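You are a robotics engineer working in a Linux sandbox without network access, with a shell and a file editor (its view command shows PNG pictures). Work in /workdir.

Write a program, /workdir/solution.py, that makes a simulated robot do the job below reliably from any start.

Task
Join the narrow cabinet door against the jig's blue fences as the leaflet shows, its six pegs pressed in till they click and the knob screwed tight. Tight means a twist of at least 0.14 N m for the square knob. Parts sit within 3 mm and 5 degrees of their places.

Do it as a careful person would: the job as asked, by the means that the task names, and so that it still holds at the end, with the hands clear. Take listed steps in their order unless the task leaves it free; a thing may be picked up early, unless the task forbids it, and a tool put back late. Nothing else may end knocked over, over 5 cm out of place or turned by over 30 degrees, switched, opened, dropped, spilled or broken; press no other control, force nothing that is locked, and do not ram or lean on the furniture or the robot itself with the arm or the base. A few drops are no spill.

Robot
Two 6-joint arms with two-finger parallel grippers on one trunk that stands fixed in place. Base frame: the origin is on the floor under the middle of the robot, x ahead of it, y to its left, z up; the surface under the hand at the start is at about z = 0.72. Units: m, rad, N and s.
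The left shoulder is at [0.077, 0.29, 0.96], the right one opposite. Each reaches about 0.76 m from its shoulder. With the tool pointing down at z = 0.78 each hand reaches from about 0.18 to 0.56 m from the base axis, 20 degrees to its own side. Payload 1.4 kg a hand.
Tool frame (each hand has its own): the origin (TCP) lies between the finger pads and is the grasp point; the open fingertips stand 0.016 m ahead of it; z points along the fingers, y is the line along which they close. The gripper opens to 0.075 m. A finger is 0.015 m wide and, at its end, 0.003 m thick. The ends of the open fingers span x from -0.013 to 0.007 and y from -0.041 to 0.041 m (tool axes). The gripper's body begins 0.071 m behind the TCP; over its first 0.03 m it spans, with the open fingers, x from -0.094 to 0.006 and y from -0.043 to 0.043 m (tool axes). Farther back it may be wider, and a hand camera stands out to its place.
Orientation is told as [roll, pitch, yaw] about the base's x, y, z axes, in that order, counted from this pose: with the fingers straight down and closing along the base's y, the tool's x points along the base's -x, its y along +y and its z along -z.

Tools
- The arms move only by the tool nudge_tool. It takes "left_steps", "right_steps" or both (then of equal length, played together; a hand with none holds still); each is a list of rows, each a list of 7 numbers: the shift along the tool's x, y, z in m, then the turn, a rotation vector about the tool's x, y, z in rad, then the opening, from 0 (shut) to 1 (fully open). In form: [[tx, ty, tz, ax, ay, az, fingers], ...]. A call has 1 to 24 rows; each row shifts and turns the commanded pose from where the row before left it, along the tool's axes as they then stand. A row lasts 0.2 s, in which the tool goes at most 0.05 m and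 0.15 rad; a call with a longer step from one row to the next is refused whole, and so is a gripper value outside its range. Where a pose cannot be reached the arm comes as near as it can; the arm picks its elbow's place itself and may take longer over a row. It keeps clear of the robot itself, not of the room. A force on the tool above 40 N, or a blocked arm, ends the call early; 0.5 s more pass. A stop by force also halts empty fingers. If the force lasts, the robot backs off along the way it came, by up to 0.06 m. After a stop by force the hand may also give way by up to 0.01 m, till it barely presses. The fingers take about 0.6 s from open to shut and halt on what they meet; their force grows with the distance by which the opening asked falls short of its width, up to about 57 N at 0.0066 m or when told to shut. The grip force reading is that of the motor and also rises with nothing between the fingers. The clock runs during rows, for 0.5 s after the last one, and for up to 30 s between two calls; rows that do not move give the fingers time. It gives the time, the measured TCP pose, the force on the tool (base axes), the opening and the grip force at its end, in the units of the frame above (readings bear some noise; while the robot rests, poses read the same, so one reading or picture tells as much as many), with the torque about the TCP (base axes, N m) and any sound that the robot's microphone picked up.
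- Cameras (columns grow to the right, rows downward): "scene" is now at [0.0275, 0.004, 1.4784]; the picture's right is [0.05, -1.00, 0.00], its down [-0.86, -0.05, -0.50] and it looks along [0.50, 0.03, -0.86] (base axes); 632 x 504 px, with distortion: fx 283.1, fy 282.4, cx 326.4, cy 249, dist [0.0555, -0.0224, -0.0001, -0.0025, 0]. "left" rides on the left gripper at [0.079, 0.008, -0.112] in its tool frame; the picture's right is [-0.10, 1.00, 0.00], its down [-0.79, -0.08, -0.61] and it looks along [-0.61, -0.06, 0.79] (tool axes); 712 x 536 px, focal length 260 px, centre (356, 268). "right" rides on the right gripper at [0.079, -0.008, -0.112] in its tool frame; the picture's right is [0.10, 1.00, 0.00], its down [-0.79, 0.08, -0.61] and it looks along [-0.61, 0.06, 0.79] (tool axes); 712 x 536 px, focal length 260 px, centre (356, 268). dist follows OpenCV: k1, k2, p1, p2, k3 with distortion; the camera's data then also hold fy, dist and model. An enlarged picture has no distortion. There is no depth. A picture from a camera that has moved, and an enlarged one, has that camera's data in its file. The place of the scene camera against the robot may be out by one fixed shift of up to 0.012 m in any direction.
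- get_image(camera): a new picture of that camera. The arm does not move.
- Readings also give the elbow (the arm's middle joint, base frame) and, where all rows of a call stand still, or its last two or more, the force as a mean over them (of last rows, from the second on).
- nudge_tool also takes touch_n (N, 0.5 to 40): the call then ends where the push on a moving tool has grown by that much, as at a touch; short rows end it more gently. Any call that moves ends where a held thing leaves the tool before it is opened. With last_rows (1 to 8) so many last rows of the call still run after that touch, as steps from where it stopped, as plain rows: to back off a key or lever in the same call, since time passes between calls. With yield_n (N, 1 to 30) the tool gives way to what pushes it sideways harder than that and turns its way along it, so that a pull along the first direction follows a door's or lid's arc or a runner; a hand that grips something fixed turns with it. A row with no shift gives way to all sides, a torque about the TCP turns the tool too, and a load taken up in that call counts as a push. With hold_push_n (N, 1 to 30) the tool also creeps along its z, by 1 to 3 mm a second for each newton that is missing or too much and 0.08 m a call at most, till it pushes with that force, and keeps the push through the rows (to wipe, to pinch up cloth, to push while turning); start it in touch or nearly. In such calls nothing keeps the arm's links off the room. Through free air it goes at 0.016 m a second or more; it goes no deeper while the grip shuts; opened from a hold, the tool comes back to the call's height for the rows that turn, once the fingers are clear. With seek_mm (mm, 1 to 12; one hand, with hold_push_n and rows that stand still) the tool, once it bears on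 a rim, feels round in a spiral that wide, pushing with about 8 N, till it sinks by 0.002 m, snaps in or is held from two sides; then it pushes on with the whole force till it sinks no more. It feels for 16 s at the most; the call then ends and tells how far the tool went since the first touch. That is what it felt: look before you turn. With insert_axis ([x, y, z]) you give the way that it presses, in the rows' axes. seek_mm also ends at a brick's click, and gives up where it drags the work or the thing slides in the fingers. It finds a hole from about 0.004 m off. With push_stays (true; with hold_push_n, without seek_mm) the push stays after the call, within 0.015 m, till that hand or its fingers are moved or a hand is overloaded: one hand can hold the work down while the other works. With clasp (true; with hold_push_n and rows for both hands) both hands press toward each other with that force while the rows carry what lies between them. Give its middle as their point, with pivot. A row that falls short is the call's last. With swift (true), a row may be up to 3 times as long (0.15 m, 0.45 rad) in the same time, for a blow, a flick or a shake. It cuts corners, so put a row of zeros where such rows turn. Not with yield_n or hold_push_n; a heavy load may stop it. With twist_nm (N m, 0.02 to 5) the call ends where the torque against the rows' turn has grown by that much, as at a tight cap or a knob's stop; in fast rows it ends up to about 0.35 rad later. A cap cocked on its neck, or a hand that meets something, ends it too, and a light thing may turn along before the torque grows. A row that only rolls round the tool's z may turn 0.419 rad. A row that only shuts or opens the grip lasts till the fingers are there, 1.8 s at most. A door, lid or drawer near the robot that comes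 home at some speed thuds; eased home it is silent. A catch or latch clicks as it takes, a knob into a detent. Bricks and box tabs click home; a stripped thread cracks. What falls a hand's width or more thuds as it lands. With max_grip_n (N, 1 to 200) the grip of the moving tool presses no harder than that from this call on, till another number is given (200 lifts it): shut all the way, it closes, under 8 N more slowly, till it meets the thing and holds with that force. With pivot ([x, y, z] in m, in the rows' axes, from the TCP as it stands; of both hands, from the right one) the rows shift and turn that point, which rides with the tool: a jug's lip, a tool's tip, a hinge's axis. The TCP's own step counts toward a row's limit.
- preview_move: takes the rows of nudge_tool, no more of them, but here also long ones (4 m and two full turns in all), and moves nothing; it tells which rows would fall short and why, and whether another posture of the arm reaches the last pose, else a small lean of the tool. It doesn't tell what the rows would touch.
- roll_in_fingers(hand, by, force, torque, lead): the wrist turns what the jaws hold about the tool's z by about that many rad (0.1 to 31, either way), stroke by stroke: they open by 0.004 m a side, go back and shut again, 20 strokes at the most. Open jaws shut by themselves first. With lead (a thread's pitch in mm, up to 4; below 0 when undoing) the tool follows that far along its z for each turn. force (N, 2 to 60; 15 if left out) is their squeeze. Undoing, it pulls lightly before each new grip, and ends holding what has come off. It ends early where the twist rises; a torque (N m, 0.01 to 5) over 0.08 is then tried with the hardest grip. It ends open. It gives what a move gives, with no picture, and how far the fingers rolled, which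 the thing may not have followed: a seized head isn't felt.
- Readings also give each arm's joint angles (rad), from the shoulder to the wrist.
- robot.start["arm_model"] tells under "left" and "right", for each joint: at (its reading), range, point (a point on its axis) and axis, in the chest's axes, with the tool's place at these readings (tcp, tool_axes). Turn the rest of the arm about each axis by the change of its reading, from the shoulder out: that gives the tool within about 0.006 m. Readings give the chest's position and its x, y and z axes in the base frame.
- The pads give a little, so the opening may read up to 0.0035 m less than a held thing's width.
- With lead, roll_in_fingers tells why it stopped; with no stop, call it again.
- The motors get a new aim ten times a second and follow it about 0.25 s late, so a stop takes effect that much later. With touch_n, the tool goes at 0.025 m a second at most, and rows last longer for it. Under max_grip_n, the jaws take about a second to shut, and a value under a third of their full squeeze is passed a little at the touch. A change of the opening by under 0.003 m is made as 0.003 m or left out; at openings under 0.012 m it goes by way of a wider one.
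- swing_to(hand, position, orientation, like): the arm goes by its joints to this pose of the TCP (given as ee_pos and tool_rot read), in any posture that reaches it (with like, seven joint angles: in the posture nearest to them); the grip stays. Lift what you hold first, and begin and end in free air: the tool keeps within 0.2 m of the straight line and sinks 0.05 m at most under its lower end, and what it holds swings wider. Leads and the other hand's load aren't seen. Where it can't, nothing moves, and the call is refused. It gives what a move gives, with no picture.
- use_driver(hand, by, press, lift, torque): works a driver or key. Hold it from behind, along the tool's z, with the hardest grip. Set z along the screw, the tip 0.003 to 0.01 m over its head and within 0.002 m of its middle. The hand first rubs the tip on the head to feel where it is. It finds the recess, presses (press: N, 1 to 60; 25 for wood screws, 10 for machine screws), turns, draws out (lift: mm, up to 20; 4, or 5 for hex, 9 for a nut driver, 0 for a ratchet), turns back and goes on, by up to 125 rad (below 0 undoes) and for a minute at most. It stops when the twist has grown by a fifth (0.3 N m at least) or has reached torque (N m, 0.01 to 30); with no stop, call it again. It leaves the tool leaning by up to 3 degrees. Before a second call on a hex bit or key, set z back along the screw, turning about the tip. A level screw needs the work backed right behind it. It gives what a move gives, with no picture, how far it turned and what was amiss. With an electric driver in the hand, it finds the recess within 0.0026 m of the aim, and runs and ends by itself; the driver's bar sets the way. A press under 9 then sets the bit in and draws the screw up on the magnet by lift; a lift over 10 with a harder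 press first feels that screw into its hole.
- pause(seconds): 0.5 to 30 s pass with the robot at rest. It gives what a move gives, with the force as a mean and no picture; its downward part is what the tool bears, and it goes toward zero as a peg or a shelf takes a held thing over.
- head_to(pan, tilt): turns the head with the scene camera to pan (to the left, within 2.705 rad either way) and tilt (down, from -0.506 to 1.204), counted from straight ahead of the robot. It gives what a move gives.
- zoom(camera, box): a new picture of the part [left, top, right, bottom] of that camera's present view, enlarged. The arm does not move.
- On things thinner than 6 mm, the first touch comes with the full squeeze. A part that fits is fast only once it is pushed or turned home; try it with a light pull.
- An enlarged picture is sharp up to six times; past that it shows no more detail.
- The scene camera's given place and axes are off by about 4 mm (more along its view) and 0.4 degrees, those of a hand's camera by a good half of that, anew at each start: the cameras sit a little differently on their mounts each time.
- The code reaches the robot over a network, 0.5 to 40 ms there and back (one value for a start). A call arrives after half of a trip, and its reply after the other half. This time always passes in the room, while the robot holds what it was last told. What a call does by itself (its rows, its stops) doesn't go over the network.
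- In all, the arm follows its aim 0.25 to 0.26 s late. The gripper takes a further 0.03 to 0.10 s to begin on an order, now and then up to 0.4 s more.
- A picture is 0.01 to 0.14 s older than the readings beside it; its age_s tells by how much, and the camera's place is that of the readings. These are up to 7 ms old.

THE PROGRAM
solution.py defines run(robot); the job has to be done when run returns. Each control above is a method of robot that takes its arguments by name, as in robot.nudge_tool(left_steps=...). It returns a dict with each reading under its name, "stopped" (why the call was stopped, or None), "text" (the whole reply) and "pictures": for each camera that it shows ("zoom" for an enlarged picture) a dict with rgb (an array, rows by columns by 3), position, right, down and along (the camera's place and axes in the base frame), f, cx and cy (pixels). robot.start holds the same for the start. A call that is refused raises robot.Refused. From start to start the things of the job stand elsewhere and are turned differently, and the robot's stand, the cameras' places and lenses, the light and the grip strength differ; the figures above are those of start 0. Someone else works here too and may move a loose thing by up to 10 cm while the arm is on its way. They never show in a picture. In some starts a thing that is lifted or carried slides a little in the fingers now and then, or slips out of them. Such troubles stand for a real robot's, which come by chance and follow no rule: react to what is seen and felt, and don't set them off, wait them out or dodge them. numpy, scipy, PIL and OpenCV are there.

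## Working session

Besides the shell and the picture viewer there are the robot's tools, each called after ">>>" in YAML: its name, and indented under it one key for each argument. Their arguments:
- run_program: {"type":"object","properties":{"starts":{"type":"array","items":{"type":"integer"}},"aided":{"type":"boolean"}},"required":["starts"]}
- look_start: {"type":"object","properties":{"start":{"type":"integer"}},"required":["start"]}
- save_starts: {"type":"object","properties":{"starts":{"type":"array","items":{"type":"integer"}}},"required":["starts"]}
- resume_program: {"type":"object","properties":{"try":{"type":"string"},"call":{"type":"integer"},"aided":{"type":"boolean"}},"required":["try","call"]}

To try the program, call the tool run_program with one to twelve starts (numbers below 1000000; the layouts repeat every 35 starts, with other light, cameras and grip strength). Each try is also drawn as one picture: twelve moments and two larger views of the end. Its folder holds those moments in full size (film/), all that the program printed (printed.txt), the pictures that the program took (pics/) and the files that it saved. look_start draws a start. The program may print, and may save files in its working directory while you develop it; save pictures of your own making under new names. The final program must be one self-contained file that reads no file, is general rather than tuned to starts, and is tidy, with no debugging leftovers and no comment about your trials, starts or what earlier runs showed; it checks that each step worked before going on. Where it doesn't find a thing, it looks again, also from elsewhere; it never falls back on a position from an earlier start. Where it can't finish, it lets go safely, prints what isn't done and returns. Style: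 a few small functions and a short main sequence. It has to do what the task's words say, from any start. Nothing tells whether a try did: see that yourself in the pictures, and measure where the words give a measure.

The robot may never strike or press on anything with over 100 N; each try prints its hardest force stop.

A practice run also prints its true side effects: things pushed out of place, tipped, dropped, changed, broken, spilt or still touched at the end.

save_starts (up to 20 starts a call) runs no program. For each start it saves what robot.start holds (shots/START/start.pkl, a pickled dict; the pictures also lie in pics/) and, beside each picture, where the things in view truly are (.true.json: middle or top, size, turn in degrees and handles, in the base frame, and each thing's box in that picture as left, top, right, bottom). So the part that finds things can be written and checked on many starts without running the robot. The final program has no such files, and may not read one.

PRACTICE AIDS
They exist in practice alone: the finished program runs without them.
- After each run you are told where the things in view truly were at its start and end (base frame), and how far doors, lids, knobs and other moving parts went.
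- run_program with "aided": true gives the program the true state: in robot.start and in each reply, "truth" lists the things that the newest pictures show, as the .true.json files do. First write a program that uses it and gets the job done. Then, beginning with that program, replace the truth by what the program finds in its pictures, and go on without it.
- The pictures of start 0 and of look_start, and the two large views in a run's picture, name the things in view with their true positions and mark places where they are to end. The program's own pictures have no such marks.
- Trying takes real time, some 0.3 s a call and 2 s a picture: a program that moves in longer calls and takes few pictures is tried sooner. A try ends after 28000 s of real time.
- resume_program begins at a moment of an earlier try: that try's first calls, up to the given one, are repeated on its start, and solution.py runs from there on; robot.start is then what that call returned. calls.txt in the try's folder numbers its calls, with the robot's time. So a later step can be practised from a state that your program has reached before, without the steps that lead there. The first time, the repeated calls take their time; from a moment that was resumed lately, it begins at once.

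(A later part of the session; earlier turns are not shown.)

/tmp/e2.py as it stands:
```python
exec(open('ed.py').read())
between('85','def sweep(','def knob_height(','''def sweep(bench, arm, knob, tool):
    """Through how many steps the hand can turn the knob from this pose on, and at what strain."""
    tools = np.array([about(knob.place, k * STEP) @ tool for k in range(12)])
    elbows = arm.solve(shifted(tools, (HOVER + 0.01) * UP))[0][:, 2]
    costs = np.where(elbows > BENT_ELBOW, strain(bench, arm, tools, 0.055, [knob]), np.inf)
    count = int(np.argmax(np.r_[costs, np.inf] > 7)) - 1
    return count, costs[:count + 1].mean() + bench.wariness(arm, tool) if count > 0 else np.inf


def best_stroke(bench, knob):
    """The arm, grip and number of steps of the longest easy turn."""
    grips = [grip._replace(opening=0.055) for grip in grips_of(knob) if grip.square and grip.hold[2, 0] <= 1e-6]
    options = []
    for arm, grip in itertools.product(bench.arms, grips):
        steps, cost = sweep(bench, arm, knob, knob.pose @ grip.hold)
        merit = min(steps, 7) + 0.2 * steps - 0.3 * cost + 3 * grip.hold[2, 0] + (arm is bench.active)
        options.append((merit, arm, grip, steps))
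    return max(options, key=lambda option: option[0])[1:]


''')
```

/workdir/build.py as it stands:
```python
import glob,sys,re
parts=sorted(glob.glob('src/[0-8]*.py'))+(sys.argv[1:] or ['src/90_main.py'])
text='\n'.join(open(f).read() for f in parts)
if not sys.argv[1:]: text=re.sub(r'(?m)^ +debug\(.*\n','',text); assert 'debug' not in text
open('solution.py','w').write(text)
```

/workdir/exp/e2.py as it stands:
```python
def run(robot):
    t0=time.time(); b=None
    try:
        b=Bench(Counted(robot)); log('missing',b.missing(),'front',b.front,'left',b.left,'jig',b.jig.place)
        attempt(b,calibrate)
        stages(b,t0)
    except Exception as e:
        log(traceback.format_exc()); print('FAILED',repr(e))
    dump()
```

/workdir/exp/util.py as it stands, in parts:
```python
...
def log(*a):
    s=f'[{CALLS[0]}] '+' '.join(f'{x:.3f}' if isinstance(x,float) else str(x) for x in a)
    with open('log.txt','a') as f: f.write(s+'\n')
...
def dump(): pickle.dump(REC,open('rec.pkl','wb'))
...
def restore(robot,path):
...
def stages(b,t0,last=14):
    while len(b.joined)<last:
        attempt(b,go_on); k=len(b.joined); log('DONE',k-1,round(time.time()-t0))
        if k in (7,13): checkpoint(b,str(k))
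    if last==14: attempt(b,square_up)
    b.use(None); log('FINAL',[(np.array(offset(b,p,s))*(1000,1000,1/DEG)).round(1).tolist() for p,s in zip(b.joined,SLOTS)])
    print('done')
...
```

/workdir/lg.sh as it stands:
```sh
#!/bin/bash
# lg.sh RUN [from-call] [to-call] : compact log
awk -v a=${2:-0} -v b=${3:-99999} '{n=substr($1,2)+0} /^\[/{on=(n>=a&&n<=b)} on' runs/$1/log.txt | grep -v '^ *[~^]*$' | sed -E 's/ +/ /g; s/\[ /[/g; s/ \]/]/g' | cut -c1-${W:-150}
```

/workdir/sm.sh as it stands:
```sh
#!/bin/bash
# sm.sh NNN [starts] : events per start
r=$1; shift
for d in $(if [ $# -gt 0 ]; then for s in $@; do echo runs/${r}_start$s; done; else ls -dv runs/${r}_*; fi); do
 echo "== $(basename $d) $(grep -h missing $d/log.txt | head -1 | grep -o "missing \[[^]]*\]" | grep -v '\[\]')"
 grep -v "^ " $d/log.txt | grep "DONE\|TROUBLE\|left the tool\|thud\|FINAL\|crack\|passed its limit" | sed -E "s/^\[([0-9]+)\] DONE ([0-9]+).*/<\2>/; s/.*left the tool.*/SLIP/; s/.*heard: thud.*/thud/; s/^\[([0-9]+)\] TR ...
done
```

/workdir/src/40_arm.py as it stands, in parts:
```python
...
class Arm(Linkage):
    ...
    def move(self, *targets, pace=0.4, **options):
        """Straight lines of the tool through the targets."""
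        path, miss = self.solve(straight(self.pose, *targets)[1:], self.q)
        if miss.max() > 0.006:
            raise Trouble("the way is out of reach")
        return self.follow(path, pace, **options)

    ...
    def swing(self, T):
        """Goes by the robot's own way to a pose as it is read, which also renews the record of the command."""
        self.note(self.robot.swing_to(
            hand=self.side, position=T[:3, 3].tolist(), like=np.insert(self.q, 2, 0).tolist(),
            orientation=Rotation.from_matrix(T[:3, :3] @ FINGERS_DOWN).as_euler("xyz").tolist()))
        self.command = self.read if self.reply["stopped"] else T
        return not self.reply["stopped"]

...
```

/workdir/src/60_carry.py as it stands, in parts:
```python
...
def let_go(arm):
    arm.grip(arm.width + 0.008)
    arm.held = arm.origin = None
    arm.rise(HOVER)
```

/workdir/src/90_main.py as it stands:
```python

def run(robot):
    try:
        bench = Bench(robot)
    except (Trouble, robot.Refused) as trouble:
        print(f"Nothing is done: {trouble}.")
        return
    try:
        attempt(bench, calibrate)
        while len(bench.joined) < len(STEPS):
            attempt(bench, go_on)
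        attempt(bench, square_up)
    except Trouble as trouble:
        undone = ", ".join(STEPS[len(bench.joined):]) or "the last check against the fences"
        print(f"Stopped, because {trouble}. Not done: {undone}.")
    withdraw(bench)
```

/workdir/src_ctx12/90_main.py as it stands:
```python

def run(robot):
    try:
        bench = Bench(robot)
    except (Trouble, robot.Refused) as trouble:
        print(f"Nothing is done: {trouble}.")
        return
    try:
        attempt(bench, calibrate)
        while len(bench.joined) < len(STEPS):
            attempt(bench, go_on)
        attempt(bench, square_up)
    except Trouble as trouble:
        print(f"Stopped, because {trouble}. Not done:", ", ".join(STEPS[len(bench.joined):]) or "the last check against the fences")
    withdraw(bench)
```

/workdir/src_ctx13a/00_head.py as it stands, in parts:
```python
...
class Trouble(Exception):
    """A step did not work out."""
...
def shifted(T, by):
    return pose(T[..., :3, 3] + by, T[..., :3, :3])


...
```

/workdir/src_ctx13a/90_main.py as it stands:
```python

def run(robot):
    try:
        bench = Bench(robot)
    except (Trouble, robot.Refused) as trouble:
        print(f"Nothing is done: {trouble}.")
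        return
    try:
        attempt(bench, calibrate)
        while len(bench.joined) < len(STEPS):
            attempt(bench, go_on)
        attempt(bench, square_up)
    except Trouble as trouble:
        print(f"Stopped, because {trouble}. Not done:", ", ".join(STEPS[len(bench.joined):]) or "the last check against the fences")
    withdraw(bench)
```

```bash
cd /workdir && ls -t exp | head; grep -l restore exp/*.py | tail -3; cat $(grep -l "restore(" exp/e*.py | xargs ls -t | head -1); grep -a CHECKPOINT runs/048_start139/log.txt runs/048_start131/log.txt; grep -n "" runs/048_start139/calls.txt | sed -n '1,4p'; tail -3 runs/048_start139/calls.txt
```

```text
util.py
e2.py
e3.py
e0.py
e13.py
e12.py
e11.py
e10.py
e8.py
e9.py
exp/e8.py
exp/e9.py
exp/util.py
def run(robot):
    try:
        b=restore(robot,'/workdir/runs/039_start20/cp_knob.pkl'); rail=b.joined[5]; knob=b.any('knob')
        def ang():
            knob_height(b,arm,knob,rail); log('knob angle',wrap(heading(knob.pose)-heading(rail.pose),np.pi/2)/DEG,'z',(knob.place[2]-DOOR_TOP)*1000,'rail',np.array(offset(b,rail,SLOTS[5]))*1000)
        for twist in (0.12,0.2,0.3,0.5,0.8):
            arm,grip,n=best_stroke(b,knob); log('stroke',arm.side,n,np.arcsin(-grip.hold[2,0])/DEG,'twist',twist)
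            hover(b,arm,knob,grip); ang()
            close_on(b,arm,knob,grip); arm.grip(0.0,max_grip_n=200)
            start=arm.pose; c=knob.place
            for k in range(1,40):
                ok=arm.move(about(c,k*0.03)@start,pace=0.08,twist_nm=twist) if twist<0.15 else arm.follow(arm.solve(np.array([about(c,k*0.03)@start]),arm.q)[0],0.08) if 0 else arm.play(arm.solve(np.array([about(c,k*0.03)@start]),arm.q)[0],0.08)
                r=arm.stopped or arm.reply; a=-wrap(heading(arm.pose)-heading(start))
                log('  turn',k,round(a/DEG,1),'off',mm(twist_to(about(c,a)@start,arm.pose))[:3],r[arm.side+'_ft_force'],r[arm.side+'_moment'],'w',arm.width,'lead',arm.lead*1000)
                if not ok or r[arm.side+'_moment'][2]>twist: break
            knob.pose=about(c,a)@knob.pose
            arm.swing(arm.read); let_go(arm); ang()
    except Exception as e:
        log(traceback.format_exc()); print('FAILED',repr(e))
    dump()
runs/048_start139/log.txt:[508] CHECKPOINT 7
runs/048_start139/log.txt:[1626] CHECKPOINT 13
runs/048_start131/log.txt:[429] CHECKPOINT 7
runs/048_start131/log.txt:[1305] CHECKPOINT 13
1:1 2.0 s swing_to
2:2 3.1 s swing_to
3:3 4.2 s head_to
4:4 4.2 s get_image
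2378 3093.6 s nudge_tool
2379 3095.5 s swing_to
2380 3095.5 s zoom
```

```bash
cd /workdir && cat > exp/e14.py <<'EOF'
_close=close_on; N=[0]
def close_on(bench,arm,thing,grip):
    _close(bench,arm,thing,grip)
    if sys._getframe(1).f_code.co_name=='stroke':
        N[0]+=1
        if N[0] in (3,8):
            arm.move(shifted(arm.pose,(-0.03,-0.016,0)),pace=0.15); arm.swing(arm.read); let_go(arm); log('INJECT shove')
            raise Trouble('injected')
def run(robot):
    t0=time.time()
    try:
        b=restore(robot,'/workdir/runs/048_start139/cp_13.pkl')
        stages(b,t0)
    except Exception as e:
        log(traceback.format_exc()); print('FAILED',repr(e))
    dump()
EOF
python build.py exp/util.py exp/e14.py
```

```text
(no output)
```

>>> resume_program:
  try: "048_start139"
  call: 1626

```text
start 139: the program ran to its end; ended at 3093 s after 713 calls; force stops 3, the hardest at 40 N; side effects: none; picture: runs/049_start139/film.png
truly, at the start (base frame, m): door stile middle [0.411, 0.06, 0.729], turned -90.0 degrees; door stile middle [0.326, 0.049, 0.729], turned 91.0 degrees; door rail middle [0.319, 0.29, 0.729], turned 6.0 degrees; door rail middle [0.42, 0.39, 0.729], turned -51.0 degrees; knob rail middle [0.458, 0.285, 0.735], turned -68.0 degrees; raised panel middle [0.334, -0.262, 0.729], turned 104.0 degrees; raised panel middle [0.444, -0.201, 0.729], turned 94.0 degrees; walnut peg middle [0.505, -0.193, 0.727], turned 10.0 degrees; walnut peg middle [0.379, -0.155, 0.727], turned -149.0 degrees; walnut peg middle [0.622, -0.341, 0.727], turned -131.0 degrees; walnut peg middle [0.657, -0.211, 0.727], turned 49.0 degrees; walnut peg middle [0.476, -0.291, 0.727], turned -119.0 degrees; square knob middle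 [0.511, 0.435, 0.732], turned 25.0 degrees; small teal t-shirt middle [0.537, -0.661, 0.746], its own corners (two of the hem, then the upper outer ends) [[0.555, -0.669, 0.721], [0.521, -0.61, 0.721], [0.499, -0.574, 0.725], [0.603, -0.734, 0.721]], the middle of its top edge [0.537, -0.546, 0.721], 24% lying open
truly, at the end (base frame, m): 
truly, parts that move: right hall chest top drawer slides from 0 (shut) to 250 (open) mm: 0 at the start, 0 to 0 on the way, 0 at the end
done
```

```bash
cd /workdir && W=170 ./lg.sh 049_start139 | grep -av " press\| look \|inspect\|grasp\|beside" | head -90
```

```text
[1627] offset door 0.467 [-0.87 -0.63] -0.015
[1627] plan knob left 19.650 9.225
[1639] o3 hold knob 0.96 w29.3 [-0.6 -0.1 0.8 -0. 1.7 -0.3]
[1642] o4 hold knob 0.96 w29.3 [-0.9 -0. 0.9 -0.1 -1.7 -0.1]
[1650] put left knob [0.36 0.1 0.72] miss [1.8 -0.3 -0.8 0.3 -0.1 0.4] [-0.8 0.1 3.7]
[1652] plan knob right 0.283 0.136
[1668] o7 hold knob 0.94 w29.3 [-1.2 -0.1 0.9 0.5 -0.2 -0.2]
[1671] o9 hold knob 0.97 w29.3 [0.2 -0. -0.4 -0.1 -0.3 -0.6]
[1698] depth knob 18 0 [-0.94 -0.6 7.23] [0.7 -0.4 5.6]
[1710] turned right False 59 z 4.464 [2.33 0.03 0.] False
[1724] turned right False 89 z 3.793 [1.23 0.45 0.] False
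[1742] INJECT shove
[1742] TROUBLE close_on < stroke < screw_knob < go_on < attempt Trouble('injected')
[1750] fallen knob [(1.29, 0.74, 2), (1.25, 0.71, 1), (1.25, 0.7, 1)]
[1750] o14 found, missing [] [('holder', 0.0, 0), ('knob', 0.74, 2)]
[1751] offset door 27.633 [-14.9 -8.46] -4.673
[1761] pushed [-1.4 -1.5 0.7 -0.4 2. -0.5] [-6.4 -1.3 4.6]
[1765] offset door 1.840 [-9.71 -9.41] 0.297
[1775] pushed [-0.3 0.9 0.7 -0.2 1.4 0.3] [-6.9 1.1 6.1]
[1779] offset door 0.354 [-9.86 -9.51] 0.025
[1798] pushed [-1. 3.8 -0.1 -2.3 -0.6 0.9] [-3.4 -4.1 0.6]
[1802] offset door 3.878 [-0.58 -2.88] 0.474
[1814] pushed [-0.2 0.9 0.7 -0.1 2.2 0.2] [-6.7 1.9 8.]
[1818] offset door 0.334 [-1.59 -2.37] 0.019
[1826] pushed [0.1 4.3 0.3 -2.6 -0.7 1.3] [1.9 -3.8 3.]
[1830] offset door 0.826 [-1.19 0.06] 0.024
[1842] turned right False 105 z 3.660 [1.44 1.27 0.] False
[1859] turned right False 74 z 3.460 [1.63 1.04 0.] False
[1875] turned right False 89 z 3.470 [1.1 0.77 0.] False
[1887] turned right False 104 z 3.322 [0.97 0.88 0.] False
[1906] INJECT shove
[1906] TROUBLE close_on < stroke < screw_knob < go_on < attempt Trouble('injected')
[1914] fallen knob [(1.21, 0.65, 1), (1.2, 0.65, 1), (1.2, 0.65, 1)]
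[1914] o31 found, missing [] [('holder', 0.0, 0), ('knob', 0.65, 1)]
[1915] offset door 32.170 [-18.18 -10.57] -5.462
[1925] pushed [-1.3 -0.8 -0.3 -0.1 1.8 -0.4] [-3.6 -1.7 4.6]
[1929] offset door 1.037 [-11.43 -10.98] 0.145
[1944] pushed [-0.4 2.6 0. -2.6 -0.7 0.9] [-3.2 -3.8 0.9]
[1948] offset door 3.696 [-1.48 -3.81] 0.438
[1960] pushed [-0.2 0.5 0. -0. 1.4 0.2] [-6.1 2.9 7.3]
[1964] offset door 0.354 [-2.86 -3.39] 0.023
[1975] pushed [-1.8 3.6 -0.7 -2.2 -0.2 1.5] [-1.9 -4.8 3.3]
[1979] offset door 1.223 [-1.7 0.02] 0.032
[1992] turned right False 74 z 2.218 [1.31 1.23 0.] False
[2008] turned right False 104 z 2.359 [1.64 1.44 0.] False
[2031] turned right False 75 z 2.825 [1.41 0.97 0.] False
[2045] turned right False 104 z 2.082 [1.7 1.05 0.] False
[2058] turned right False 75 z 2.595 [1.57 0.76 0.] False
[2071] turned right False 104 z 1.679 [1.76 0.86 0.] False
[2087] turned right False 75 z -0.117 [1.18 0.39 0.] False
[2101] turned right False 105 z 1.060 [1.73 0.69 0.] False
[2119] turned right False 74 z 2.851 [0.81 0.64 0.] False
[2135] turned right False 105 z 0.987 [1.73 0.9 0.] False
[2148] turned right False 75 z 3.217 [1.47 0.6 0.] False
[2162] turned right False 105 z 0.737 [1.78 0.78 0.] False
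[2179] turned right False 75 z 0.280 [1.65 0.55 0.] False
[2200] turned right False 105 z 0.090 [1.93 0.87 0.] False
[2215] turned right False 75 z 0.496 [1.93 0.5 0.] False
[2234] turned right False 105 z -0.313 [1.75 0.7 0.] False
[2251] turned right False 74 z 0.048 [1.72 0.35 0.] False
[2272] turned right False 104 z 0.202 [1.82 0.57 0.] False
[2284] > stopped in row 9 (right hand): the torque grew by the amount asked; the commanded pose is now the measured one
[2285] turned right False 22 z -0.711 [1.69 0.57 0.] True
[2300] > stopped in row 22 (right hand): the torque grew by the amount asked; the commanded pose is now the measured one
[2301] turned right True 16 z 0.277 [4.26 0.97 0.] True
[2305] DONE 13 1243
[2308] offset door 2.158 [-2.01 -0.3] -0.193
[2320] pushed [-1. -0.5 0.2 0.2 1.1 -0.3] [-5.4 -2.4 4.9]
[2324] offset door 0.356 [-1.56 -0.98] 0.026
[2335] pushed [1. 4.3 1.1 -0.7 -0.6 0.6] [-2.9 -3.1 2.]
[2339] offset door 0.460 [-0.31 -0.95] 0.009
[2339] FINAL [[-0.9, -0.3, 0.0], [-1.3, -0.8, 0.1], [-1.0, -1.0, 0.1], [-0.9, -0.6, 0.1], [-0.9, -0.7, 0.1], [-0.8, -0.5, 0.1], [-0.4, -0.9, 0.0]]
```

```bash
cd /workdir && python build.py exp/util.py exp/e2.py && cp -r src src_ctx13b
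```

```text
(no output)
```

>>> run_program:
  starts: [140,143,146,151,153,155,162,165,166,168,173,174]

```text
start 140: the program ran to its end; ended at 506 s after 344 calls; force stops 0; side effects: none; picture: runs/050_start140/film.png
truly, at the start (base frame, m): door stile middle [0.411, 0.11, 0.729], turned -90.0 degrees; door stile middle [0.344, 0.085, 0.729], turned 87.0 degrees; door rail middle [0.398, 0.464, 0.729], turned -99.0 degrees; door rail middle [0.378, 0.33, 0.729], turned -107.0 degrees; knob rail middle [0.51, 0.411, 0.735], turned 42.0 degrees; raised panel middle [0.399, -0.322, 0.729], turned -159.0 degrees; raised panel middle [0.452, -0.163, 0.729], turned -57.0 degrees; walnut peg middle [0.573, -0.091, 0.727], turned 126.0 degrees; walnut peg middle [0.55, -0.18, 0.737], turned -90.0 degrees; walnut peg middle [0.497, -0.301, 0.727], turned 64.0 degrees; walnut peg middle [0.61, -0.093, 0.727], turned -129.0 degrees; walnut peg middle [0.6, -0.18, 0.737], turned -90.0 degrees; walnut peg middle [0.6, -0.226, 0.737], turned -90.0 degrees; square knob middle [0.665, 0.387, 0.732], turned 21.0 degrees; peg holder middle [0.575, -0.18, 0.729], turned -90.0 degrees; leaflet middle [0.777, 0.078, 0.853], turned -93.0 degrees
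truly, at the end (base frame, m): door stile middle [0.604, 0.086, 0.741], turned -90.0 degrees; door stile middle [0.562, 0.107, 0.741], turned -90.0 degrees; door rail middle [0.398, 0.464, 0.729], turned -99.0 degrees; door rail middle [0.378, 0.33, 0.729], turned -107.0 degrees; knob rail middle [0.51, 0.411, 0.735], turned 42.0 degrees; raised panel middle [0.399, -0.322, 0.729], turned -159.0 degrees; raised panel middle [0.452, -0.163, 0.729], turned -57.0 degrees; walnut peg middle [0.497, -0.301, 0.727], turned 64.0 degrees; walnut peg middle [0.6, -0.18, 0.737], turned -90.0 degrees; walnut peg middle [0.6, -0.226, 0.737], turned -90.0 degrees; square knob middle [0.665, 0.387, 0.732], turned 21.0 degrees
FAILED Trouble(Trouble("the stile can't be taken"))

start 143: the program ran to its end; ended at 2364 s after 1743 calls; force stops 0; side effects: none; picture: runs/050_start143/film.png
truly, at the start (base frame, m): door stile middle [0.32, 0.05, 0.729], turned -90.0 degrees; door stile middle [0.226, 0.014, 0.729], turned 89.0 degrees; door rail middle [0.3, 0.378, 0.729], turned -131.0 degrees; door rail middle [0.27, 0.264, 0.729], turned -88.0 degrees; knob rail middle [0.457, 0.359, 0.735], turned -158.0 degrees; raised panel middle [0.243, -0.247, 0.729], turned -106.0 degrees; raised panel middle [0.343, -0.196, 0.729], turned -104.0 degrees; walnut peg middle [0.447, -0.154, 0.727], turned 101.0 degrees; walnut peg middle [0.45, -0.23, 0.737], turned -90.0 degrees; walnut peg middle [0.348, -0.325, 0.727], turned 42.0 degrees; walnut peg middle [0.585, -0.09, 0.727], turned 30.0 degrees; walnut peg middle [0.599, -0.201, 0.727], turned 115.0 degrees; walnut peg middle [0.625, -0.274, 0.727], turned 168.0 degrees; square knob middle [0.533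, 0.374, 0.732], turned 20.0 degrees; peg holder middle [0.475, -0.23, 0.729], turned -90.0 degrees
truly, at the end (base frame, m): door stile middle [0.504, 0.06, 0.741], turned -90.0 degrees; door stile middle [0.416, 0.059, 0.741], turned 90.0 degrees; door rail middle [0.46, 0.205, 0.741], turned -89.0 degrees; door rail middle [0.46, 0.06, 0.741], turned -89.0 degrees; knob rail middle [0.46, -0.085, 0.747], turned 91.0 degrees; raised panel middle [0.46, -0.013, 0.741], turned -90.0 degrees; raised panel middle [0.46, 0.132, 0.741], turned -90.0 degrees; walnut peg middle [0.425, 0.204, 0.751], turned -177.0 degrees; walnut peg middle [0.495, -0.085, 0.751], turned -105.0 degrees; walnut peg middle [0.425, -0.086, 0.751], turned 166.0 degrees; walnut peg middle [0.495, 0.06, 0.75], turned 135.0 degrees; walnut peg middle [0.495, 0.205, 0.75], turned 76.0 degrees; walnut peg middle [0.425, 0.059, 0.751], turned -116.0 degrees; square knob middle [0.46, -0.085, 0.764], turned -45.0 degrees; small teal t-shirt middle [0.437, -0.661, 0.746], its own corners (two of the hem, then the upper outer ends) [[0.455, -0.669, 0.721], [0.421, -0.61, 0.721], [0.399, -0.574, 0.725], [0.503, -0.734, 0.721]], the middle of its top edge [0.437, -0.546, 0.721], 24% lying open
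done

start 146: the program ran to its end; ended at 2745 s after 2046 calls; force stops 0; side effects: none; picture: runs/050_start146/film.png
truly, at the start (base frame, m): door stile middle [0.419, 0.061, 0.729], turned -89.0 degrees; door stile middle [0.346, 0.106, 0.729], turned 86.0 degrees; door rail middle [0.353, 0.329, 0.729], turned 120.0 degrees; door rail middle [0.519, 0.296, 0.729], turned 100.0 degrees; knob rail middle [0.625, 0.394, 0.735], turned 82.0 degrees; raised panel middle [0.346, -0.168, 0.729], turned 86.0 degrees; raised panel middle [0.426, -0.34, 0.729], turned -12.0 degrees; walnut peg middle [0.504, -0.131, 0.727], turned 105.0 degrees; walnut peg middle [0.495, -0.19, 0.727], turned 148.0 degrees; walnut peg middle [0.513, -0.301, 0.727], turned 128.0 degrees; walnut peg middle [0.633, -0.315, 0.727], turned 140.0 degrees; square knob middle [0.607, 0.328, 0.732], turned -86.0 degrees; small teal t-shirt middle [0.537, -0.661, 0.746], its own corners (two of the hem, then the upper outer ends) [[0.555, -0.669, 0.721], [0.521, -0.61, 0.721], [0.499, -0.574, 0.725], [0.603, -0.734, 0.721]], the middle of its top edge [0.537, -0.546, 0.721], 24% lying open
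truly, at the end (base frame, m): door stile middle [0.604, 0.06, 0.741], turned -90.0 degrees; door stile middle [0.516, 0.059, 0.741], turned 90.0 degrees; door rail middle [0.56, 0.205, 0.741], turned 90.0 degrees; door rail middle [0.56, 0.06, 0.741], turned 90.0 degrees; knob rail middle [0.56, -0.085, 0.747], turned -90.0 degrees; raised panel middle [0.56, -0.013, 0.741], turned 90.0 degrees; raised panel middle [0.56, 0.132, 0.741], turned 90.0 degrees; walnut peg middle [0.525, 0.204, 0.75], turned -136.0 degrees; walnut peg middle [0.595, -0.085, 0.75], turned 151.0 degrees; walnut peg middle [0.525, -0.086, 0.75], turned 161.0 degrees; walnut peg middle [0.595, 0.205, 0.75], turned -180.0 degrees; walnut peg middle [0.525, 0.059, 0.75], turned -150.0 degrees; walnut peg middle [0.595, 0.06, 0.751], turned 179.0 degrees; square knob middle [0.56, -0.085, 0.764], turned -119.0 degrees
truly, parts that move: right hall chest top drawer slides from 0 (shut) to 250 (open) mm: 0 at the start, 0 to 0 on the way, 0 at the end
done

start 151: the program ran to its end; ended at 2997 s after 2046 calls; force stops 0; side effects: none; picture: runs/050_start151/film.png
truly, at the start (base frame, m): door stile middle [0.261, 0.06, 0.729], turned -90.0 degrees; door stile middle [0.188, 0.034, 0.729], turned 90.0 degrees; door rail middle [0.229, 0.41, 0.729], turned -64.0 degrees; door rail middle [0.219, 0.308, 0.729], turned -90.0 degrees; knob rail middle [0.369, 0.368, 0.735], turned -52.0 degrees; raised panel middle [0.28, -0.362, 0.729], turned 91.0 degrees; raised panel middle [0.403, -0.418, 0.729], turned -129.0 degrees; walnut peg middle [0.299, -0.11, 0.731], turned 168.0 degrees; walnut peg middle [0.357, -0.233, 0.727], turned 94.0 degrees; walnut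 peg middle [0.253, -0.172, 0.727], turned 48.0 degrees; walnut peg middle [0.476, -0.14, 0.727], turned -27.0 degrees; walnut peg middle [0.465, -0.239, 0.737], turned -89.0 degrees; walnut peg middle [0.465, -0.285, 0.737], turned -89.0 degrees; square knob middle [0.478, 0.338, 0.732], turned -93.0 degrees; peg holder middle [0.44, -0.24, 0.729], turned -89.0 degrees; leaflet middle [0.648, 0.063, 0.853], turned -102.0 degrees
truly, at the end (base frame, m): door stile middle [0.454, 0.06, 0.741], turned -90.0 degrees; door stile middle [0.366, 0.059, 0.741], turned 90.0 degrees; door rail middle [0.41, 0.205, 0.741], turned 91.0 degrees; door rail middle [0.41, 0.06, 0.741], turned -89.0 degrees; knob rail middle [0.41, -0.085, 0.747], turned -89.0 degrees; raised panel middle [0.41, -0.013, 0.741], turned -90.0 degrees; raised panel middle [0.41, 0.132, 0.741], turned -90.0 degrees; walnut peg middle [0.445, 0.205, 0.751], turned -86.0 degrees; walnut peg middle [0.445, 0.06, 0.75], turned -114.0 degrees; walnut peg middle [0.375, 0.059, 0.75], turned -137.0 degrees; walnut peg middle [0.375, 0.204, 0.75], turned 128.0 degrees; walnut peg middle [0.445, -0.085, 0.75], turned -60.0 degrees; walnut peg middle [0.375, -0.086, 0.751], turned -88.0 degrees; square knob middle [0.41, -0.085, 0.764], turned -133.0 degrees; small teal t-shirt middle [0.387, -0.661, 0.746], its own corners (two of the hem, then the upper outer ends) [[0.405, -0.669, 0.721], [0.371, -0.61, 0.721], [0.349, -0.574, 0.725], [0.453, -0.734, 0.721]], the middle of its top edge [0.387, -0.546, 0.721], 24% lying open
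done

start 153: the program ran to its end; ended at 2523 s after 1871 calls; force stops 0; side effects: none; picture: runs/050_start153/film.png
truly, at the start (base frame, m): door stile middle [0.407, -0.018, 0.729], turned -90.0 degrees; door stile middle [0.323, -0.008, 0.729], turned 89.0 degrees; door rail middle [0.363, 0.335, 0.729], turned 85.0 degrees; door rail middle [0.366, 0.222, 0.729], turned 39.0 degrees; knob rail middle [0.484, 0.272, 0.735], turned -22.0 degrees; raised panel middle [0.343, -0.305, 0.729], turned -96.0 degrees; raised panel middle [0.429, -0.368, 0.729], turned -97.0 degrees; walnut peg middle [0.657, -0.228, 0.727], turned 76.0 degrees; walnut peg middle [0.394, -0.222, 0.727], turned 86.0 degrees; walnut peg middle [0.551, -0.355, 0.727], turned 154.0 degrees; walnut peg middle [0.704, -0.283, 0.737], turned -116.0 degrees; walnut peg middle [0.684, -0.324, 0.737], turned -116.0 degrees; walnut peg middle [0.647, -0.428, 0.727], turned -112.0 degrees; square knob middle [0.599, 0.296, 0.732], turned -176.0 degrees; peg holder middle [0.661, -0.313, 0.729], turned -116.0 degrees
truly, at the end (base frame, m): door stile middle [0.604, 0.01, 0.741], turned -90.0 degrees; door stile middle [0.516, 0.01, 0.741], turned 90.0 degrees; door rail middle [0.56, 0.01, 0.741], turned 90.0 degrees; door rail middle [0.56, 0.155, 0.741], turned 90.0 degrees; knob rail middle [0.56, -0.135, 0.747], turned -90.0 degrees; raised panel middle [0.56, 0.082, 0.741], turned -90.0 degrees; raised panel middle [0.56, -0.063, 0.741], turned 90.0 degrees; walnut peg middle [0.525, 0.155, 0.75], turned 136.0 degrees; walnut peg middle [0.595, 0.01, 0.75], turned -166.0 degrees; walnut peg middle [0.525, 0.01, 0.75], turned 107.0 degrees; walnut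 peg middle [0.525, -0.135, 0.751], turned -72.0 degrees; walnut peg middle [0.595, -0.135, 0.751], turned -94.0 degrees; walnut peg middle [0.595, 0.155, 0.751], turned 150.0 degrees; square knob middle [0.56, -0.135, 0.764], turned 135.0 degrees
done

start 155: the program ran to its end; ended at 2454 s after 1779 calls; force stops 0; side effects: none; picture: runs/050_start155/film.png
truly, at the start (base frame, m): door stile middle [0.415, 0.192, 0.729], turned -92.0 degrees; door stile middle [0.33, 0.163, 0.729], turned 89.0 degrees; door rail middle [0.624, 0.382, 0.729], turned 116.0 degrees; door rail middle [0.397, 0.451, 0.729], turned 60.0 degrees; knob rail middle [0.764, 0.398, 0.735], turned -67.0 degrees; raised panel middle [0.347, -0.232, 0.729], turned -81.0 degrees; raised panel middle [0.429, -0.176, 0.729], turned -87.0 degrees; walnut peg middle [0.404, -0.096, 0.727], turned -3.0 degrees; walnut peg middle [0.497, -0.14, 0.727], turned -106.0 degrees; walnut peg middle [0.493, -0.212, 0.727], turned 17.0 degrees; walnut peg middle [0.616, -0.086, 0.727], turned 170.0 degrees; walnut peg middle [0.6, -0.18, 0.737], turned -90.0 degrees; walnut peg middle [0.668, -0.164, 0.727], turned -159.0 degrees; square knob middle [0.494, 0.372, 0.732], turned 133.0 degrees; peg holder middle [0.575, -0.18, 0.729], turned -90.0 degrees
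truly, at the end (base frame, m): door stile middle [0.604, 0.11, 0.741], turned -90.0 degrees; door stile middle [0.516, 0.11, 0.741], turned 90.0 degrees; door rail middle [0.56, 0.11, 0.741], turned 90.0 degrees; door rail middle [0.56, 0.255, 0.741], turned 90.0 degrees; knob rail middle [0.56, -0.035, 0.747], turned -90.0 degrees; raised panel middle [0.56, 0.182, 0.741], turned -90.0 degrees; raised panel middle [0.56, 0.037, 0.741], turned -90.0 degrees; walnut peg middle [0.595, 0.11, 0.75], turned -110.0 degrees; walnut peg middle [0.525, 0.11, 0.751], turned 179.0 degrees; walnut peg middle [0.525, -0.035, 0.751], turned 135.0 degrees; walnut peg middle [0.525, 0.255, 0.751], turned -175.0 degrees; walnut peg middle [0.595, -0.035, 0.75], turned -75.0 degrees; walnut peg middle [0.595, 0.255, 0.751], turned 133.0 degrees; square knob middle [0.56, -0.035, 0.764], turned 150.0 degrees
done

start 162: the program ran to its end; ended at 510 s after 346 calls; force stops 0; side effects: none; picture: runs/050_start162/film.png
truly, at the start (base frame, m): door stile middle [0.413, -0.025, 0.729], turned -92.0 degrees; door stile middle [0.326, -0.058, 0.729], turned 88.0 degrees; door rail middle [0.38, 0.322, 0.729], turned 40.0 degrees; door rail middle [0.376, 0.236, 0.729], turned 89.0 degrees; knob rail middle [0.535, 0.316, 0.735], turned 94.0 degrees; raised panel middle [0.336, -0.365, 0.729], turned -78.0 degrees; raised panel middle [0.45, -0.326, 0.729], turned -63.0 degrees; walnut peg middle [0.494, -0.216, 0.727], turned 107.0 degrees; walnut peg middle [0.55, -0.28, 0.737], turned -90.0 degrees; walnut peg middle [0.513, -0.432, 0.727], turned -137.0 degrees; walnut peg middle [0.655, -0.234, 0.727], turned 17.0 degrees; walnut peg middle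 [0.726, -0.347, 0.727], turned 61.0 degrees; walnut peg middle [0.582, -0.417, 0.727], turned -26.0 degrees; square knob middle [0.629, 0.314, 0.732], turned -95.0 degrees; peg holder middle [0.575, -0.28, 0.729], turned -90.0 degrees
truly, at the end (base frame, m): door stile middle [0.604, 0.01, 0.741], turned -90.0 degrees; door stile middle [0.326, -0.058, 0.729], turned 88.0 degrees; door rail middle [0.507, 0.15, 0.741], turned 92.0 degrees; door rail middle [0.54, 0.14, 0.758], turned 91.0 degrees; knob rail middle [0.535, 0.316, 0.735], turned 94.0 degrees; raised panel middle [0.336, -0.365, 0.729], turned -78.0 degrees; raised panel middle [0.45, -0.326, 0.729], turned -63.0 degrees; walnut peg middle [0.55, -0.28, 0.737], turned -90.0 degrees; walnut peg middle [0.513, -0.432, 0.727], turned -137.0 degrees; walnut peg middle [0.655, -0.234, 0.727], turned 17.0 degrees; walnut peg middle [0.726, -0.347, 0.727], turned 61.0 degrees; walnut peg middle [0.582, -0.417, 0.727], turned -26.0 degrees; square knob middle [0.629, 0.314, 0.732], turned -95.0 degrees; leaflet middle [0.816, 0.042, 0.853], turned -82.0 degrees; peg holder middle [0.575, -0.28, 0.729], turned -90.0 degrees
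FAILED Trouble(Trouble('the rail is not where it was'))

start 165: the program ran to its end; ended at 2027 s after 1580 calls; force stops 0; side effects: none; picture: runs/050_start165/film.png
truly, at the start (base frame, m): door stile middle [0.415, 0.134, 0.729], turned -93.0 degrees; door stile middle [0.345, 0.159, 0.729], turned 91.0 degrees; door rail middle [0.381, 0.495, 0.729], turned 121.0 degrees; door rail middle [0.384, 0.389, 0.729], turned 144.0 degrees; knob rail middle [0.629, 0.449, 0.735], turned 138.0 degrees; raised panel middle [0.355, -0.169, 0.729], turned -112.0 degrees; raised panel middle [0.447, -0.125, 0.729], turned -90.0 degrees; walnut peg middle [0.547, -0.067, 0.727], turned 106.0 degrees; walnut peg middle [0.556, -0.164, 0.737], turned -91.0 degrees; walnut peg middle [0.511, -0.109, 0.727], turned -140.0 degrees; walnut peg middle [0.675, -0.102, 0.727], turned 98.0 degrees; walnut peg middle [0.606, -0.165, 0.737], turned -91.0 degrees; walnut peg middle [0.729, -0.25, 0.727], turned -132.0 degrees; small teal t-shirt middle [0.537, -0.561, 0.746], its own corners (two of the hem, then the upper outer ends) [[0.555, -0.569, 0.721], [0.521, -0.51, 0.721], [0.499, -0.474, 0.725], [0.603, -0.634, 0.721]], the middle of its top edge [0.537, -0.446, 0.721], 24% lying open
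truly, at the end (base frame, m): door stile middle [0.604, 0.159, 0.741], turned -90.0 degrees; door stile middle [0.516, 0.16, 0.741], turned 90.0 degrees; door rail middle [0.56, 0.16, 0.741], turned 90.0 degrees; door rail middle [0.56, 0.305, 0.741], turned 90.0 degrees; knob rail middle [0.56, 0.015, 0.747], turned 90.0 degrees; raised panel middle [0.56, 0.232, 0.741], turned -90.0 degrees; raised panel middle [0.56, 0.087, 0.741], turned -90.0 degrees; walnut peg middle [0.595, 0.159, 0.751], turned 179.0 degrees; walnut peg middle [0.595, 0.014, 0.75], turned -91.0 degrees; walnut peg middle [0.525, 0.16, 0.75], turned 150.0 degrees; walnut peg middle [0.595, 0.304, 0.75], turned -136.0 degrees; walnut peg middle [0.525, 0.015, 0.75], turned -75.0 degrees; walnut peg middle [0.525, 0.305, 0.75], turned 117.0 degrees; square knob middle [0.674, 0.286, 0.735], turned 48.0 degrees; leaflet middle [0.824, 0.07, 0.853], turned -89.0 degrees
FAILED Trouble(Trouble('the knob is not where it was'))

start 166: the program ran to its end; ended at 2913 s after 2151 calls; force stops 0; side effects: none; picture: runs/050_start166/film.png
truly, at the start (base frame, m): door stile middle [0.408, -0.008, 0.729], turned -91.0 degrees; door stile middle [0.329, 0.0, 0.729], turned 91.0 degrees; door rail middle [0.427, 0.294, 0.729], turned 103.0 degrees; door rail middle [0.401, 0.228, 0.729], turned -90.0 degrees; knob rail middle [0.541, 0.317, 0.735], turned -104.0 degrees; raised panel middle [0.351, -0.273, 0.729], turned -89.0 degrees; raised panel middle [0.455, -0.365, 0.729], turned -177.0 degrees; walnut peg middle [0.513, -0.183, 0.727], turned 108.0 degrees; walnut peg middle [0.501, -0.291, 0.727], turned 118.0 degrees; walnut peg middle [0.423, -0.265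, 0.727], turned -7.0 degrees; walnut peg middle [0.657, -0.216, 0.727], turned -102.0 degrees; walnut peg middle [0.6, -0.28, 0.737], turned -90.0 degrees; walnut peg middle [0.548, -0.403, 0.727], turned 144.0 degrees; square knob middle [0.583, 0.247, 0.732], turned -173.0 degrees; peg holder middle [0.575, -0.28, 0.729], turned -90.0 degrees
truly, at the end (base frame, m): door stile middle [0.604, 0.01, 0.741], turned -90.0 degrees; door stile middle [0.516, 0.009, 0.741], turned 90.0 degrees; door rail middle [0.56, 0.155, 0.741], turned 90.0 degrees; door rail middle [0.56, 0.01, 0.741], turned -90.0 degrees; knob rail middle [0.56, -0.135, 0.747], turned -90.0 degrees; raised panel middle [0.56, -0.063, 0.741], turned -90.0 degrees; raised panel middle [0.56, 0.082, 0.741], turned -90.0 degrees; walnut peg middle [0.525, 0.154, 0.75], turned 106.0 degrees; walnut peg middle [0.595, 0.155, 0.75], turned 88.0 degrees; walnut peg middle [0.525, -0.136, 0.75], turned -30.0 degrees; walnut peg middle [0.525, 0.009, 0.751], turned -118.0 degrees; walnut peg middle [0.595, -0.135, 0.75], turned -72.0 degrees; walnut peg middle [0.595, 0.01, 0.751], turned 166.0 degrees; square knob middle [0.56, -0.135, 0.764], turned 135.0 degrees
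done

start 168: the program ran to its end; ended at 2310 s after 1702 calls; force stops 0; side effects: none; picture: runs/050_start168/film.png
truly, at the start (base frame, m): door stile middle [0.427, 0.185, 0.729], turned -1.0 degrees; door stile middle [0.339, -0.081, 0.729], turned 85.0 degrees; door rail middle [0.299, 0.3, 0.729], turned -83.0 degrees; door rail middle [0.446, 0.32, 0.729], turned 93.0 degrees; knob rail middle [0.455, 0.252, 0.735], turned -90.0 degrees; raised panel middle [0.397, -0.452, 0.729], turned 112.0 degrees; raised panel middle [0.298, -0.324, 0.729], turned -93.0 degrees; walnut peg middle [0.621, -0.174, 0.727], turned 91.0 degrees; walnut peg middle [0.45, -0.306, 0.727], turned 104.0 degrees; walnut peg middle [0.382, -0.355, 0.727], turned 135.0 degrees; walnut peg middle [0.629, -0.256, 0.727], turned -94.0 degrees; walnut peg middle [0.653, -0.365, 0.727], turned 17.0 degrees; walnut peg middle [0.64, -0.422, 0.727], turned -150.0 degrees; square knob middle [0.611, 0.277, 0.732], turned -176.0 degrees; peg holder middle [0.525, -0.33, 0.729], turned -90.0 degrees
truly, at the end (base frame, m): door stile middle [0.554, -0.04, 0.741], turned -90.0 degrees; door stile middle [0.466, -0.04, 0.741], turned 90.0 degrees; door rail middle [0.51, 0.105, 0.741], turned -90.0 degrees; door rail middle [0.51, -0.04, 0.741], turned -90.0 degrees; knob rail middle [0.51, -0.185, 0.747], turned 90.0 degrees; raised panel middle [0.51, 0.032, 0.741], turned -90.0 degrees; raised panel middle [0.509, -0.113, 0.741], turned 90.0 degrees; walnut peg middle [0.545, -0.04, 0.751], turned 135.0 degrees; walnut peg middle [0.545, -0.185, 0.75], turned -75.0 degrees; walnut peg middle [0.475, -0.185, 0.751], turned -121.0 degrees; walnut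 peg middle [0.475, 0.105, 0.751], turned 96.0 degrees; walnut peg middle [0.475, -0.04, 0.751], turned 107.0 degrees; walnut peg middle [0.545, 0.105, 0.751], turned 120.0 degrees; square knob middle [0.51, -0.185, 0.764], turned 135.0 degrees
truly, parts that move: right hall chest top drawer slides from 0 (shut) to 250 (open) mm: 0 at the start, 0 to 0 on the way, 0 at the end
done

start 173: the program ran to its end; ended at 2741 s after 2111 calls; force stops 0; side effects: none; picture: runs/050_start173/film.png
truly, at the start (base frame, m): door stile middle [0.416, 0.028, 0.729], turned -93.0 degrees; door stile middle [0.321, 0.036, 0.729], turned 90.0 degrees; door rail middle [0.48, 0.308, 0.729], turned -94.0 degrees; door rail middle [0.359, 0.29, 0.729], turned -91.0 degrees; knob rail middle [0.609, 0.287, 0.735], turned 43.0 degrees; raised panel middle [0.343, -0.351, 0.729], turned -138.0 degrees; raised panel middle [0.376, -0.216, 0.729], turned -74.0 degrees; walnut peg middle [0.465, -0.219, 0.727], turned -103.0 degrees; walnut peg middle [0.55, -0.28, 0.737], turned -90.0 degrees; walnut peg middle [0.451, -0.279, 0.727], turned -139.0 degrees; walnut peg middle [0.648, -0.198, 0.727], turned -172.0 degrees; walnut peg middle [0.723, -0.21, 0.727], turned -109.0 degrees; walnut peg middle [0.738, -0.321, 0.727], turned 169.0 degrees; square knob middle [0.704, 0.354, 0.732], turned -41.0 degrees; peg holder middle [0.575, -0.28, 0.729], turned -90.0 degrees
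truly, at the end (base frame, m): door stile middle [0.604, 0.01, 0.741], turned -90.0 degrees; door stile middle [0.516, 0.009, 0.741], turned 90.0 degrees; door rail middle [0.56, 0.155, 0.741], turned -90.0 degrees; door rail middle [0.56, 0.01, 0.741], turned -90.0 degrees; knob rail middle [0.56, -0.135, 0.747], turned -90.0 degrees; raised panel middle [0.56, -0.063, 0.741], turned -90.0 degrees; raised panel middle [0.56, 0.082, 0.741], turned -90.0 degrees; walnut peg middle [0.595, 0.01, 0.751], turned 161.0 degrees; walnut peg middle [0.595, -0.135, 0.75], turned -74.0 degrees; walnut peg middle [0.525, -0.136, 0.75], turned -180.0 degrees; walnut peg middle [0.525, 0.009, 0.751], turned 90.0 degrees; walnut peg middle [0.595, 0.155, 0.75], turned 120.0 degrees; walnut peg middle [0.525, 0.154, 0.751], turned -106.0 degrees; square knob middle [0.56, -0.135, 0.764], turned -134.0 degrees
truly, parts that move: right hall chest top drawer slides from 0 (shut) to 250 (open) mm: 0 at the start, 0 to 0 on the way, 0 at the end
done

start 174: the program ran to its end; ended at 1703 s after 1406 calls; force stops 0; side effects: none; picture: runs/050_start174/film.png
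truly, at the start (base frame, m): door stile middle [0.411, 0.06, 0.729], turned -90.0 degrees; door stile middle [0.326, 0.049, 0.729], turned 91.0 degrees; door rail middle [0.319, 0.29, 0.729], turned 6.0 degrees; door rail middle [0.42, 0.39, 0.729], turned -51.0 degrees; knob rail middle [0.458, 0.285, 0.735], turned -68.0 degrees; raised panel middle [0.334, -0.262, 0.729], turned 104.0 degrees; raised panel middle [0.444, -0.201, 0.729], turned 94.0 degrees; walnut peg middle [0.505, -0.193, 0.727], turned 10.0 degrees; walnut peg middle [0.379, -0.155, 0.727], turned -149.0 degrees; walnut peg middle [0.622, -0.341, 0.727], turned -131.0 degrees; walnut peg middle [0.476, -0.291, 0.727], turned -119.0 degrees; square knob middle [0.511, 0.435, 0.732], turned 25.0 degrees; small teal t-shirt middle [0.537, -0.661, 0.746], its own corners (two of the hem, then the upper outer ends) [[0.555, -0.669, 0.721], [0.521, -0.61, 0.721], [0.499, -0.574, 0.725], [0.603, -0.734, 0.721]], the middle of its top edge [0.537, -0.546, 0.721], 24% lying open
truly, at the end (base frame, m): door stile middle [0.604, 0.06, 0.741], turned -90.0 degrees; door stile middle [0.516, 0.059, 0.741], turned 90.0 degrees; door rail middle [0.56, 0.205, 0.741], turned 90.0 degrees; door rail middle [0.56, 0.06, 0.741], turned -90.0 degrees; knob rail middle [0.56, -0.085, 0.747], turned -90.0 degrees; raised panel middle [0.56, 0.132, 0.741], turned 90.0 degrees; raised panel middle [0.56, -0.013, 0.741], turned 90.0 degrees; walnut peg middle [0.525, 0.059, 0.75], turned -149.0 degrees; walnut peg middle [0.595, 0.06, 0.75], turned 148.0 degrees; walnut peg middle [0.595, 0.205, 0.75], turned 89.0 degrees; walnut peg middle [0.82, -0.278, 0.731], turned 37.0 degrees; walnut peg middle [0.595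, -0.085, 0.751], turned -91.0 degrees; walnut peg middle [0.525, -0.086, 0.75], turned -104.0 degrees; square knob middle [0.511, 0.435, 0.732], turned 25.0 degrees
FAILED Trouble(Trouble("the peg can't be taken"))
```

```bash
cd /workdir; W=1100 ./sm.sh 050
```

```text
== 050_start140 
170:slide_home<join 'the stile does not go home' 282:_answer<call 'row 1 steps farther than a row can; nothing moved' 290:draw_out<fetch "the stile can't be taken" 296:draw_out<fetch "the stile can't be taken" 302:draw_out<fetch "the stile can't be taken" 308:draw_out<fetch "the stile can't be taken" 314:draw_out<fetch "the stile can't be taken" 320:draw_out<fetch "the stile can't be taken" 326:draw_out<fetch "the stile can't be taken" 332:draw_out<fetch "the stile can't be taken" 338:draw_out<fetch "the stile can't be taken" 344:draw_out<fetch "the stile can't be taken" 

== 050_start143 
<13> [1743] FINAL [[-0.8, -0.4, -0.0], [-1.1, -1.0, 0.1], [-1.0, -0.9, 0.1], [-1.4, -0.8, 0.2], [-1.1, -0.8, 0.1], [-0.6, -0.5, 0.1], [-0.5, -1.4, -0.0]] 

== 050_start146 
<1> SLIP 168:lose<send 'the panel has slipped out of the fingers' <5> SLIP 440:lose<send 'the stile has slipped out of the fingers' <13> [2046] FINAL [[-1.0, -0.3, 0.0], [-1.5, -0.9, 0.1], [-1.2, -1.1, 0.1], [-1.6, -0.6, 0.0], [-1.1, -0.8, 0.0], [-1.1, -0.5, 0.1], [-0.7, -0.9, -0.1]] 

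== 050_start151 missing ['stile']
<2> 271:inspect<slide_home 'the rail is not where it should be' <9> 1022:peg_height<set_peg 'the peg is not in its hole' <10> 1189:close_on<pick "the fingers don't get round the peg" 1227:fetch<fit_in 'the peg could not be brought into reach' <13> [2046] FINAL [[-0.6, -0.3, 0.0], [-1.5, -1.1, 0.2], [-1.0, -1.2, 0.1], [-1.4, -0.7, 0.1], [-0.9, -0.6, 0.2], [-1.1, -0.8, 0.1], [-0.7, -1.5, 0.0]] 

== 050_start153 
35:find_again<pick 'the stile is not where it was' <2> SLIP 251:lose<send 'the rail has slipped out of the fingers' <13> [1871] FINAL [[-0.8, -0.3, 0.0], [-1.2, -0.9, 0.1], [-1.0, -1.1, -0.0], [-0.9, -0.7, 0.0], [-1.0, -0.3, 0.0], [-1.0, -0.6, 0.0], [-0.4, -0.9, -0.0]] 

== 050_start155 
<0> 114:find_again<pick 'the rail is not where it was' <12> SLIP 1287:lose<send 'the knob has slipped out of the fingers' <13> [1779] FINAL [[-1.0, -0.4, 0.0], [-1.3, -0.9, 0.1], [-1.2, -1.1, -0.0], [-1.2, -0.7, 0.0], [-1.2, -1.0, 0.0], [-1.1, -0.5, 0.0], [-0.4, -0.9, -0.1]] 

== 050_start162 
<0> 119:find_again<come_beside 'the rail is not where it was' 152:easiest<come_beside 'no hand gets there' 159:easiest<come_beside 'no hand gets there' 187:lower<put_down 'the hand met something on its way down' 207:easiest<come_beside 'no hand gets there' 214:easiest<come_beside 'no hand gets there' 247:find_again<come_beside 'the rail is not where it was' 258:find_again<pick 'the rail is not where it was' 276:lose<check_hold 'the rail has slipped out of the fingers' 303:inspect<slide_home 'the rail is not where it should be' 323:travel<put_down 'there is no free way' 346:find_again<pick 'the rail is not where it was' 

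== 050_start165 
<0> SLIP 120:lose<send 'the rail has slipped out of the fingers' <12> SLIP 1400:lose<send 'the knob has slipped out of the fingers' 1411:find_again<pick 'the knob is not where it was' 1422:find_again<pick 'the knob is not where it was' 1458:find_again<pick 'the knob is not where it was' 1469:find_again<pick 'the knob is not where it was' 1480:find_again<pick 'the knob is not where it was' 1500:find_again<pick 'the knob is not where it was' 1511:find_again<pick 'the knob is not where it was' 1522:find_again<pick 'the knob is not where it was' 1558:find_again<pick 'the knob is not where it was' 1569:find_again<pick 'the knob is not where it was' 1580:find_again<pick 'the knob is not where it was' 

== 050_start166 
<0> 95:find_again<come_beside 'the rail is not where it was' <7> SLIP 539:lose<send 'the peg has slipped out of the fingers' <8> SLIP 725:lose<send 'the peg has slipped out of the fingers' <9> 979:find_outline<find_peg_again 'the peg is not where it was' <10> 1170:close_on<pick "the fingers don't get round the peg" 1187:find_outline<find_peg_again 'the peg is not where it was' 1201:find_outline<find_peg_again 'the peg is not where it was' 1223:find_outline<find_peg_again 'the peg is not where it was' 1249:close_on<pick "the fingers don't get round the peg" 1281:find_outline<find_peg_again 'the peg is not where it was' 1302:move<close_on 'the way is out of reach' 1320:_answer<call 'it found no way there; nothing moved' 1332:find_outline<find_peg_again 'the peg is not where it was' <13> [2151] FINAL [[-0.8, -0.3, 0.0], [-1.1, -0.8, 0.1], [-0.8, -1.1, 0.1], [-1.2, -0.7, 0.1], [-1.0, -1.0, 0.0], [-0.9, -0.6, 0.0], [-0.4, -1.0, -0.1]] 

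== 050_start168 
<2> 244:find_again<come_beside 'the rail is not where it was' <13> [1702] FINAL [[-0.8, -0.4, -0.0], [-1.0, -0.8, -0.0], [-1.1, -1.3, 0.0], [-1.5, -0.7, 0.1], [-1.4, -0.8, 0.0], [-1.2, -0.5, 0.1], [-0.6, -0.7, -0.1]] 

== 050_start173 
<3> SLIP 296:lose<send 'the panel has slipped out of the fingers' <8> SLIP <9> 966:_answer<call 'it found no way there; nothing moved' <13> [2111] FINAL [[-0.9, -0.3, 0.0], [-1.1, -0.8, 0.0], [-1.0, -1.1, 0.0], [-1.4, -0.7, 0.0], [-0.9, -0.3, -0.0], [-1.3, -0.6, 0.0], [-0.6, -0.9, -0.1]] 

== 050_start174 
<11> 1222:draw_out<fetch "the peg can't be taken" 1307:lose<check_hold 'the peg has slipped out of the fingers' 1316:draw_out<fetch "the peg can't be taken" 1331:draw_out<fetch "the peg can't be taken" 1339:draw_out<fetch "the peg can't be taken" 1346:draw_out<fetch "the peg can't be taken" 1361:draw_out<fetch "the peg can't be taken" 1369:draw_out<fetch "the peg can't be taken" 1376:draw_out<fetch "the peg can't be taken" 1391:draw_out<fetch "the peg can't be taken" 1399:draw_out<fetch "the peg can't be taken" 1406:draw_out<fetch "the peg can't be taken" 
```

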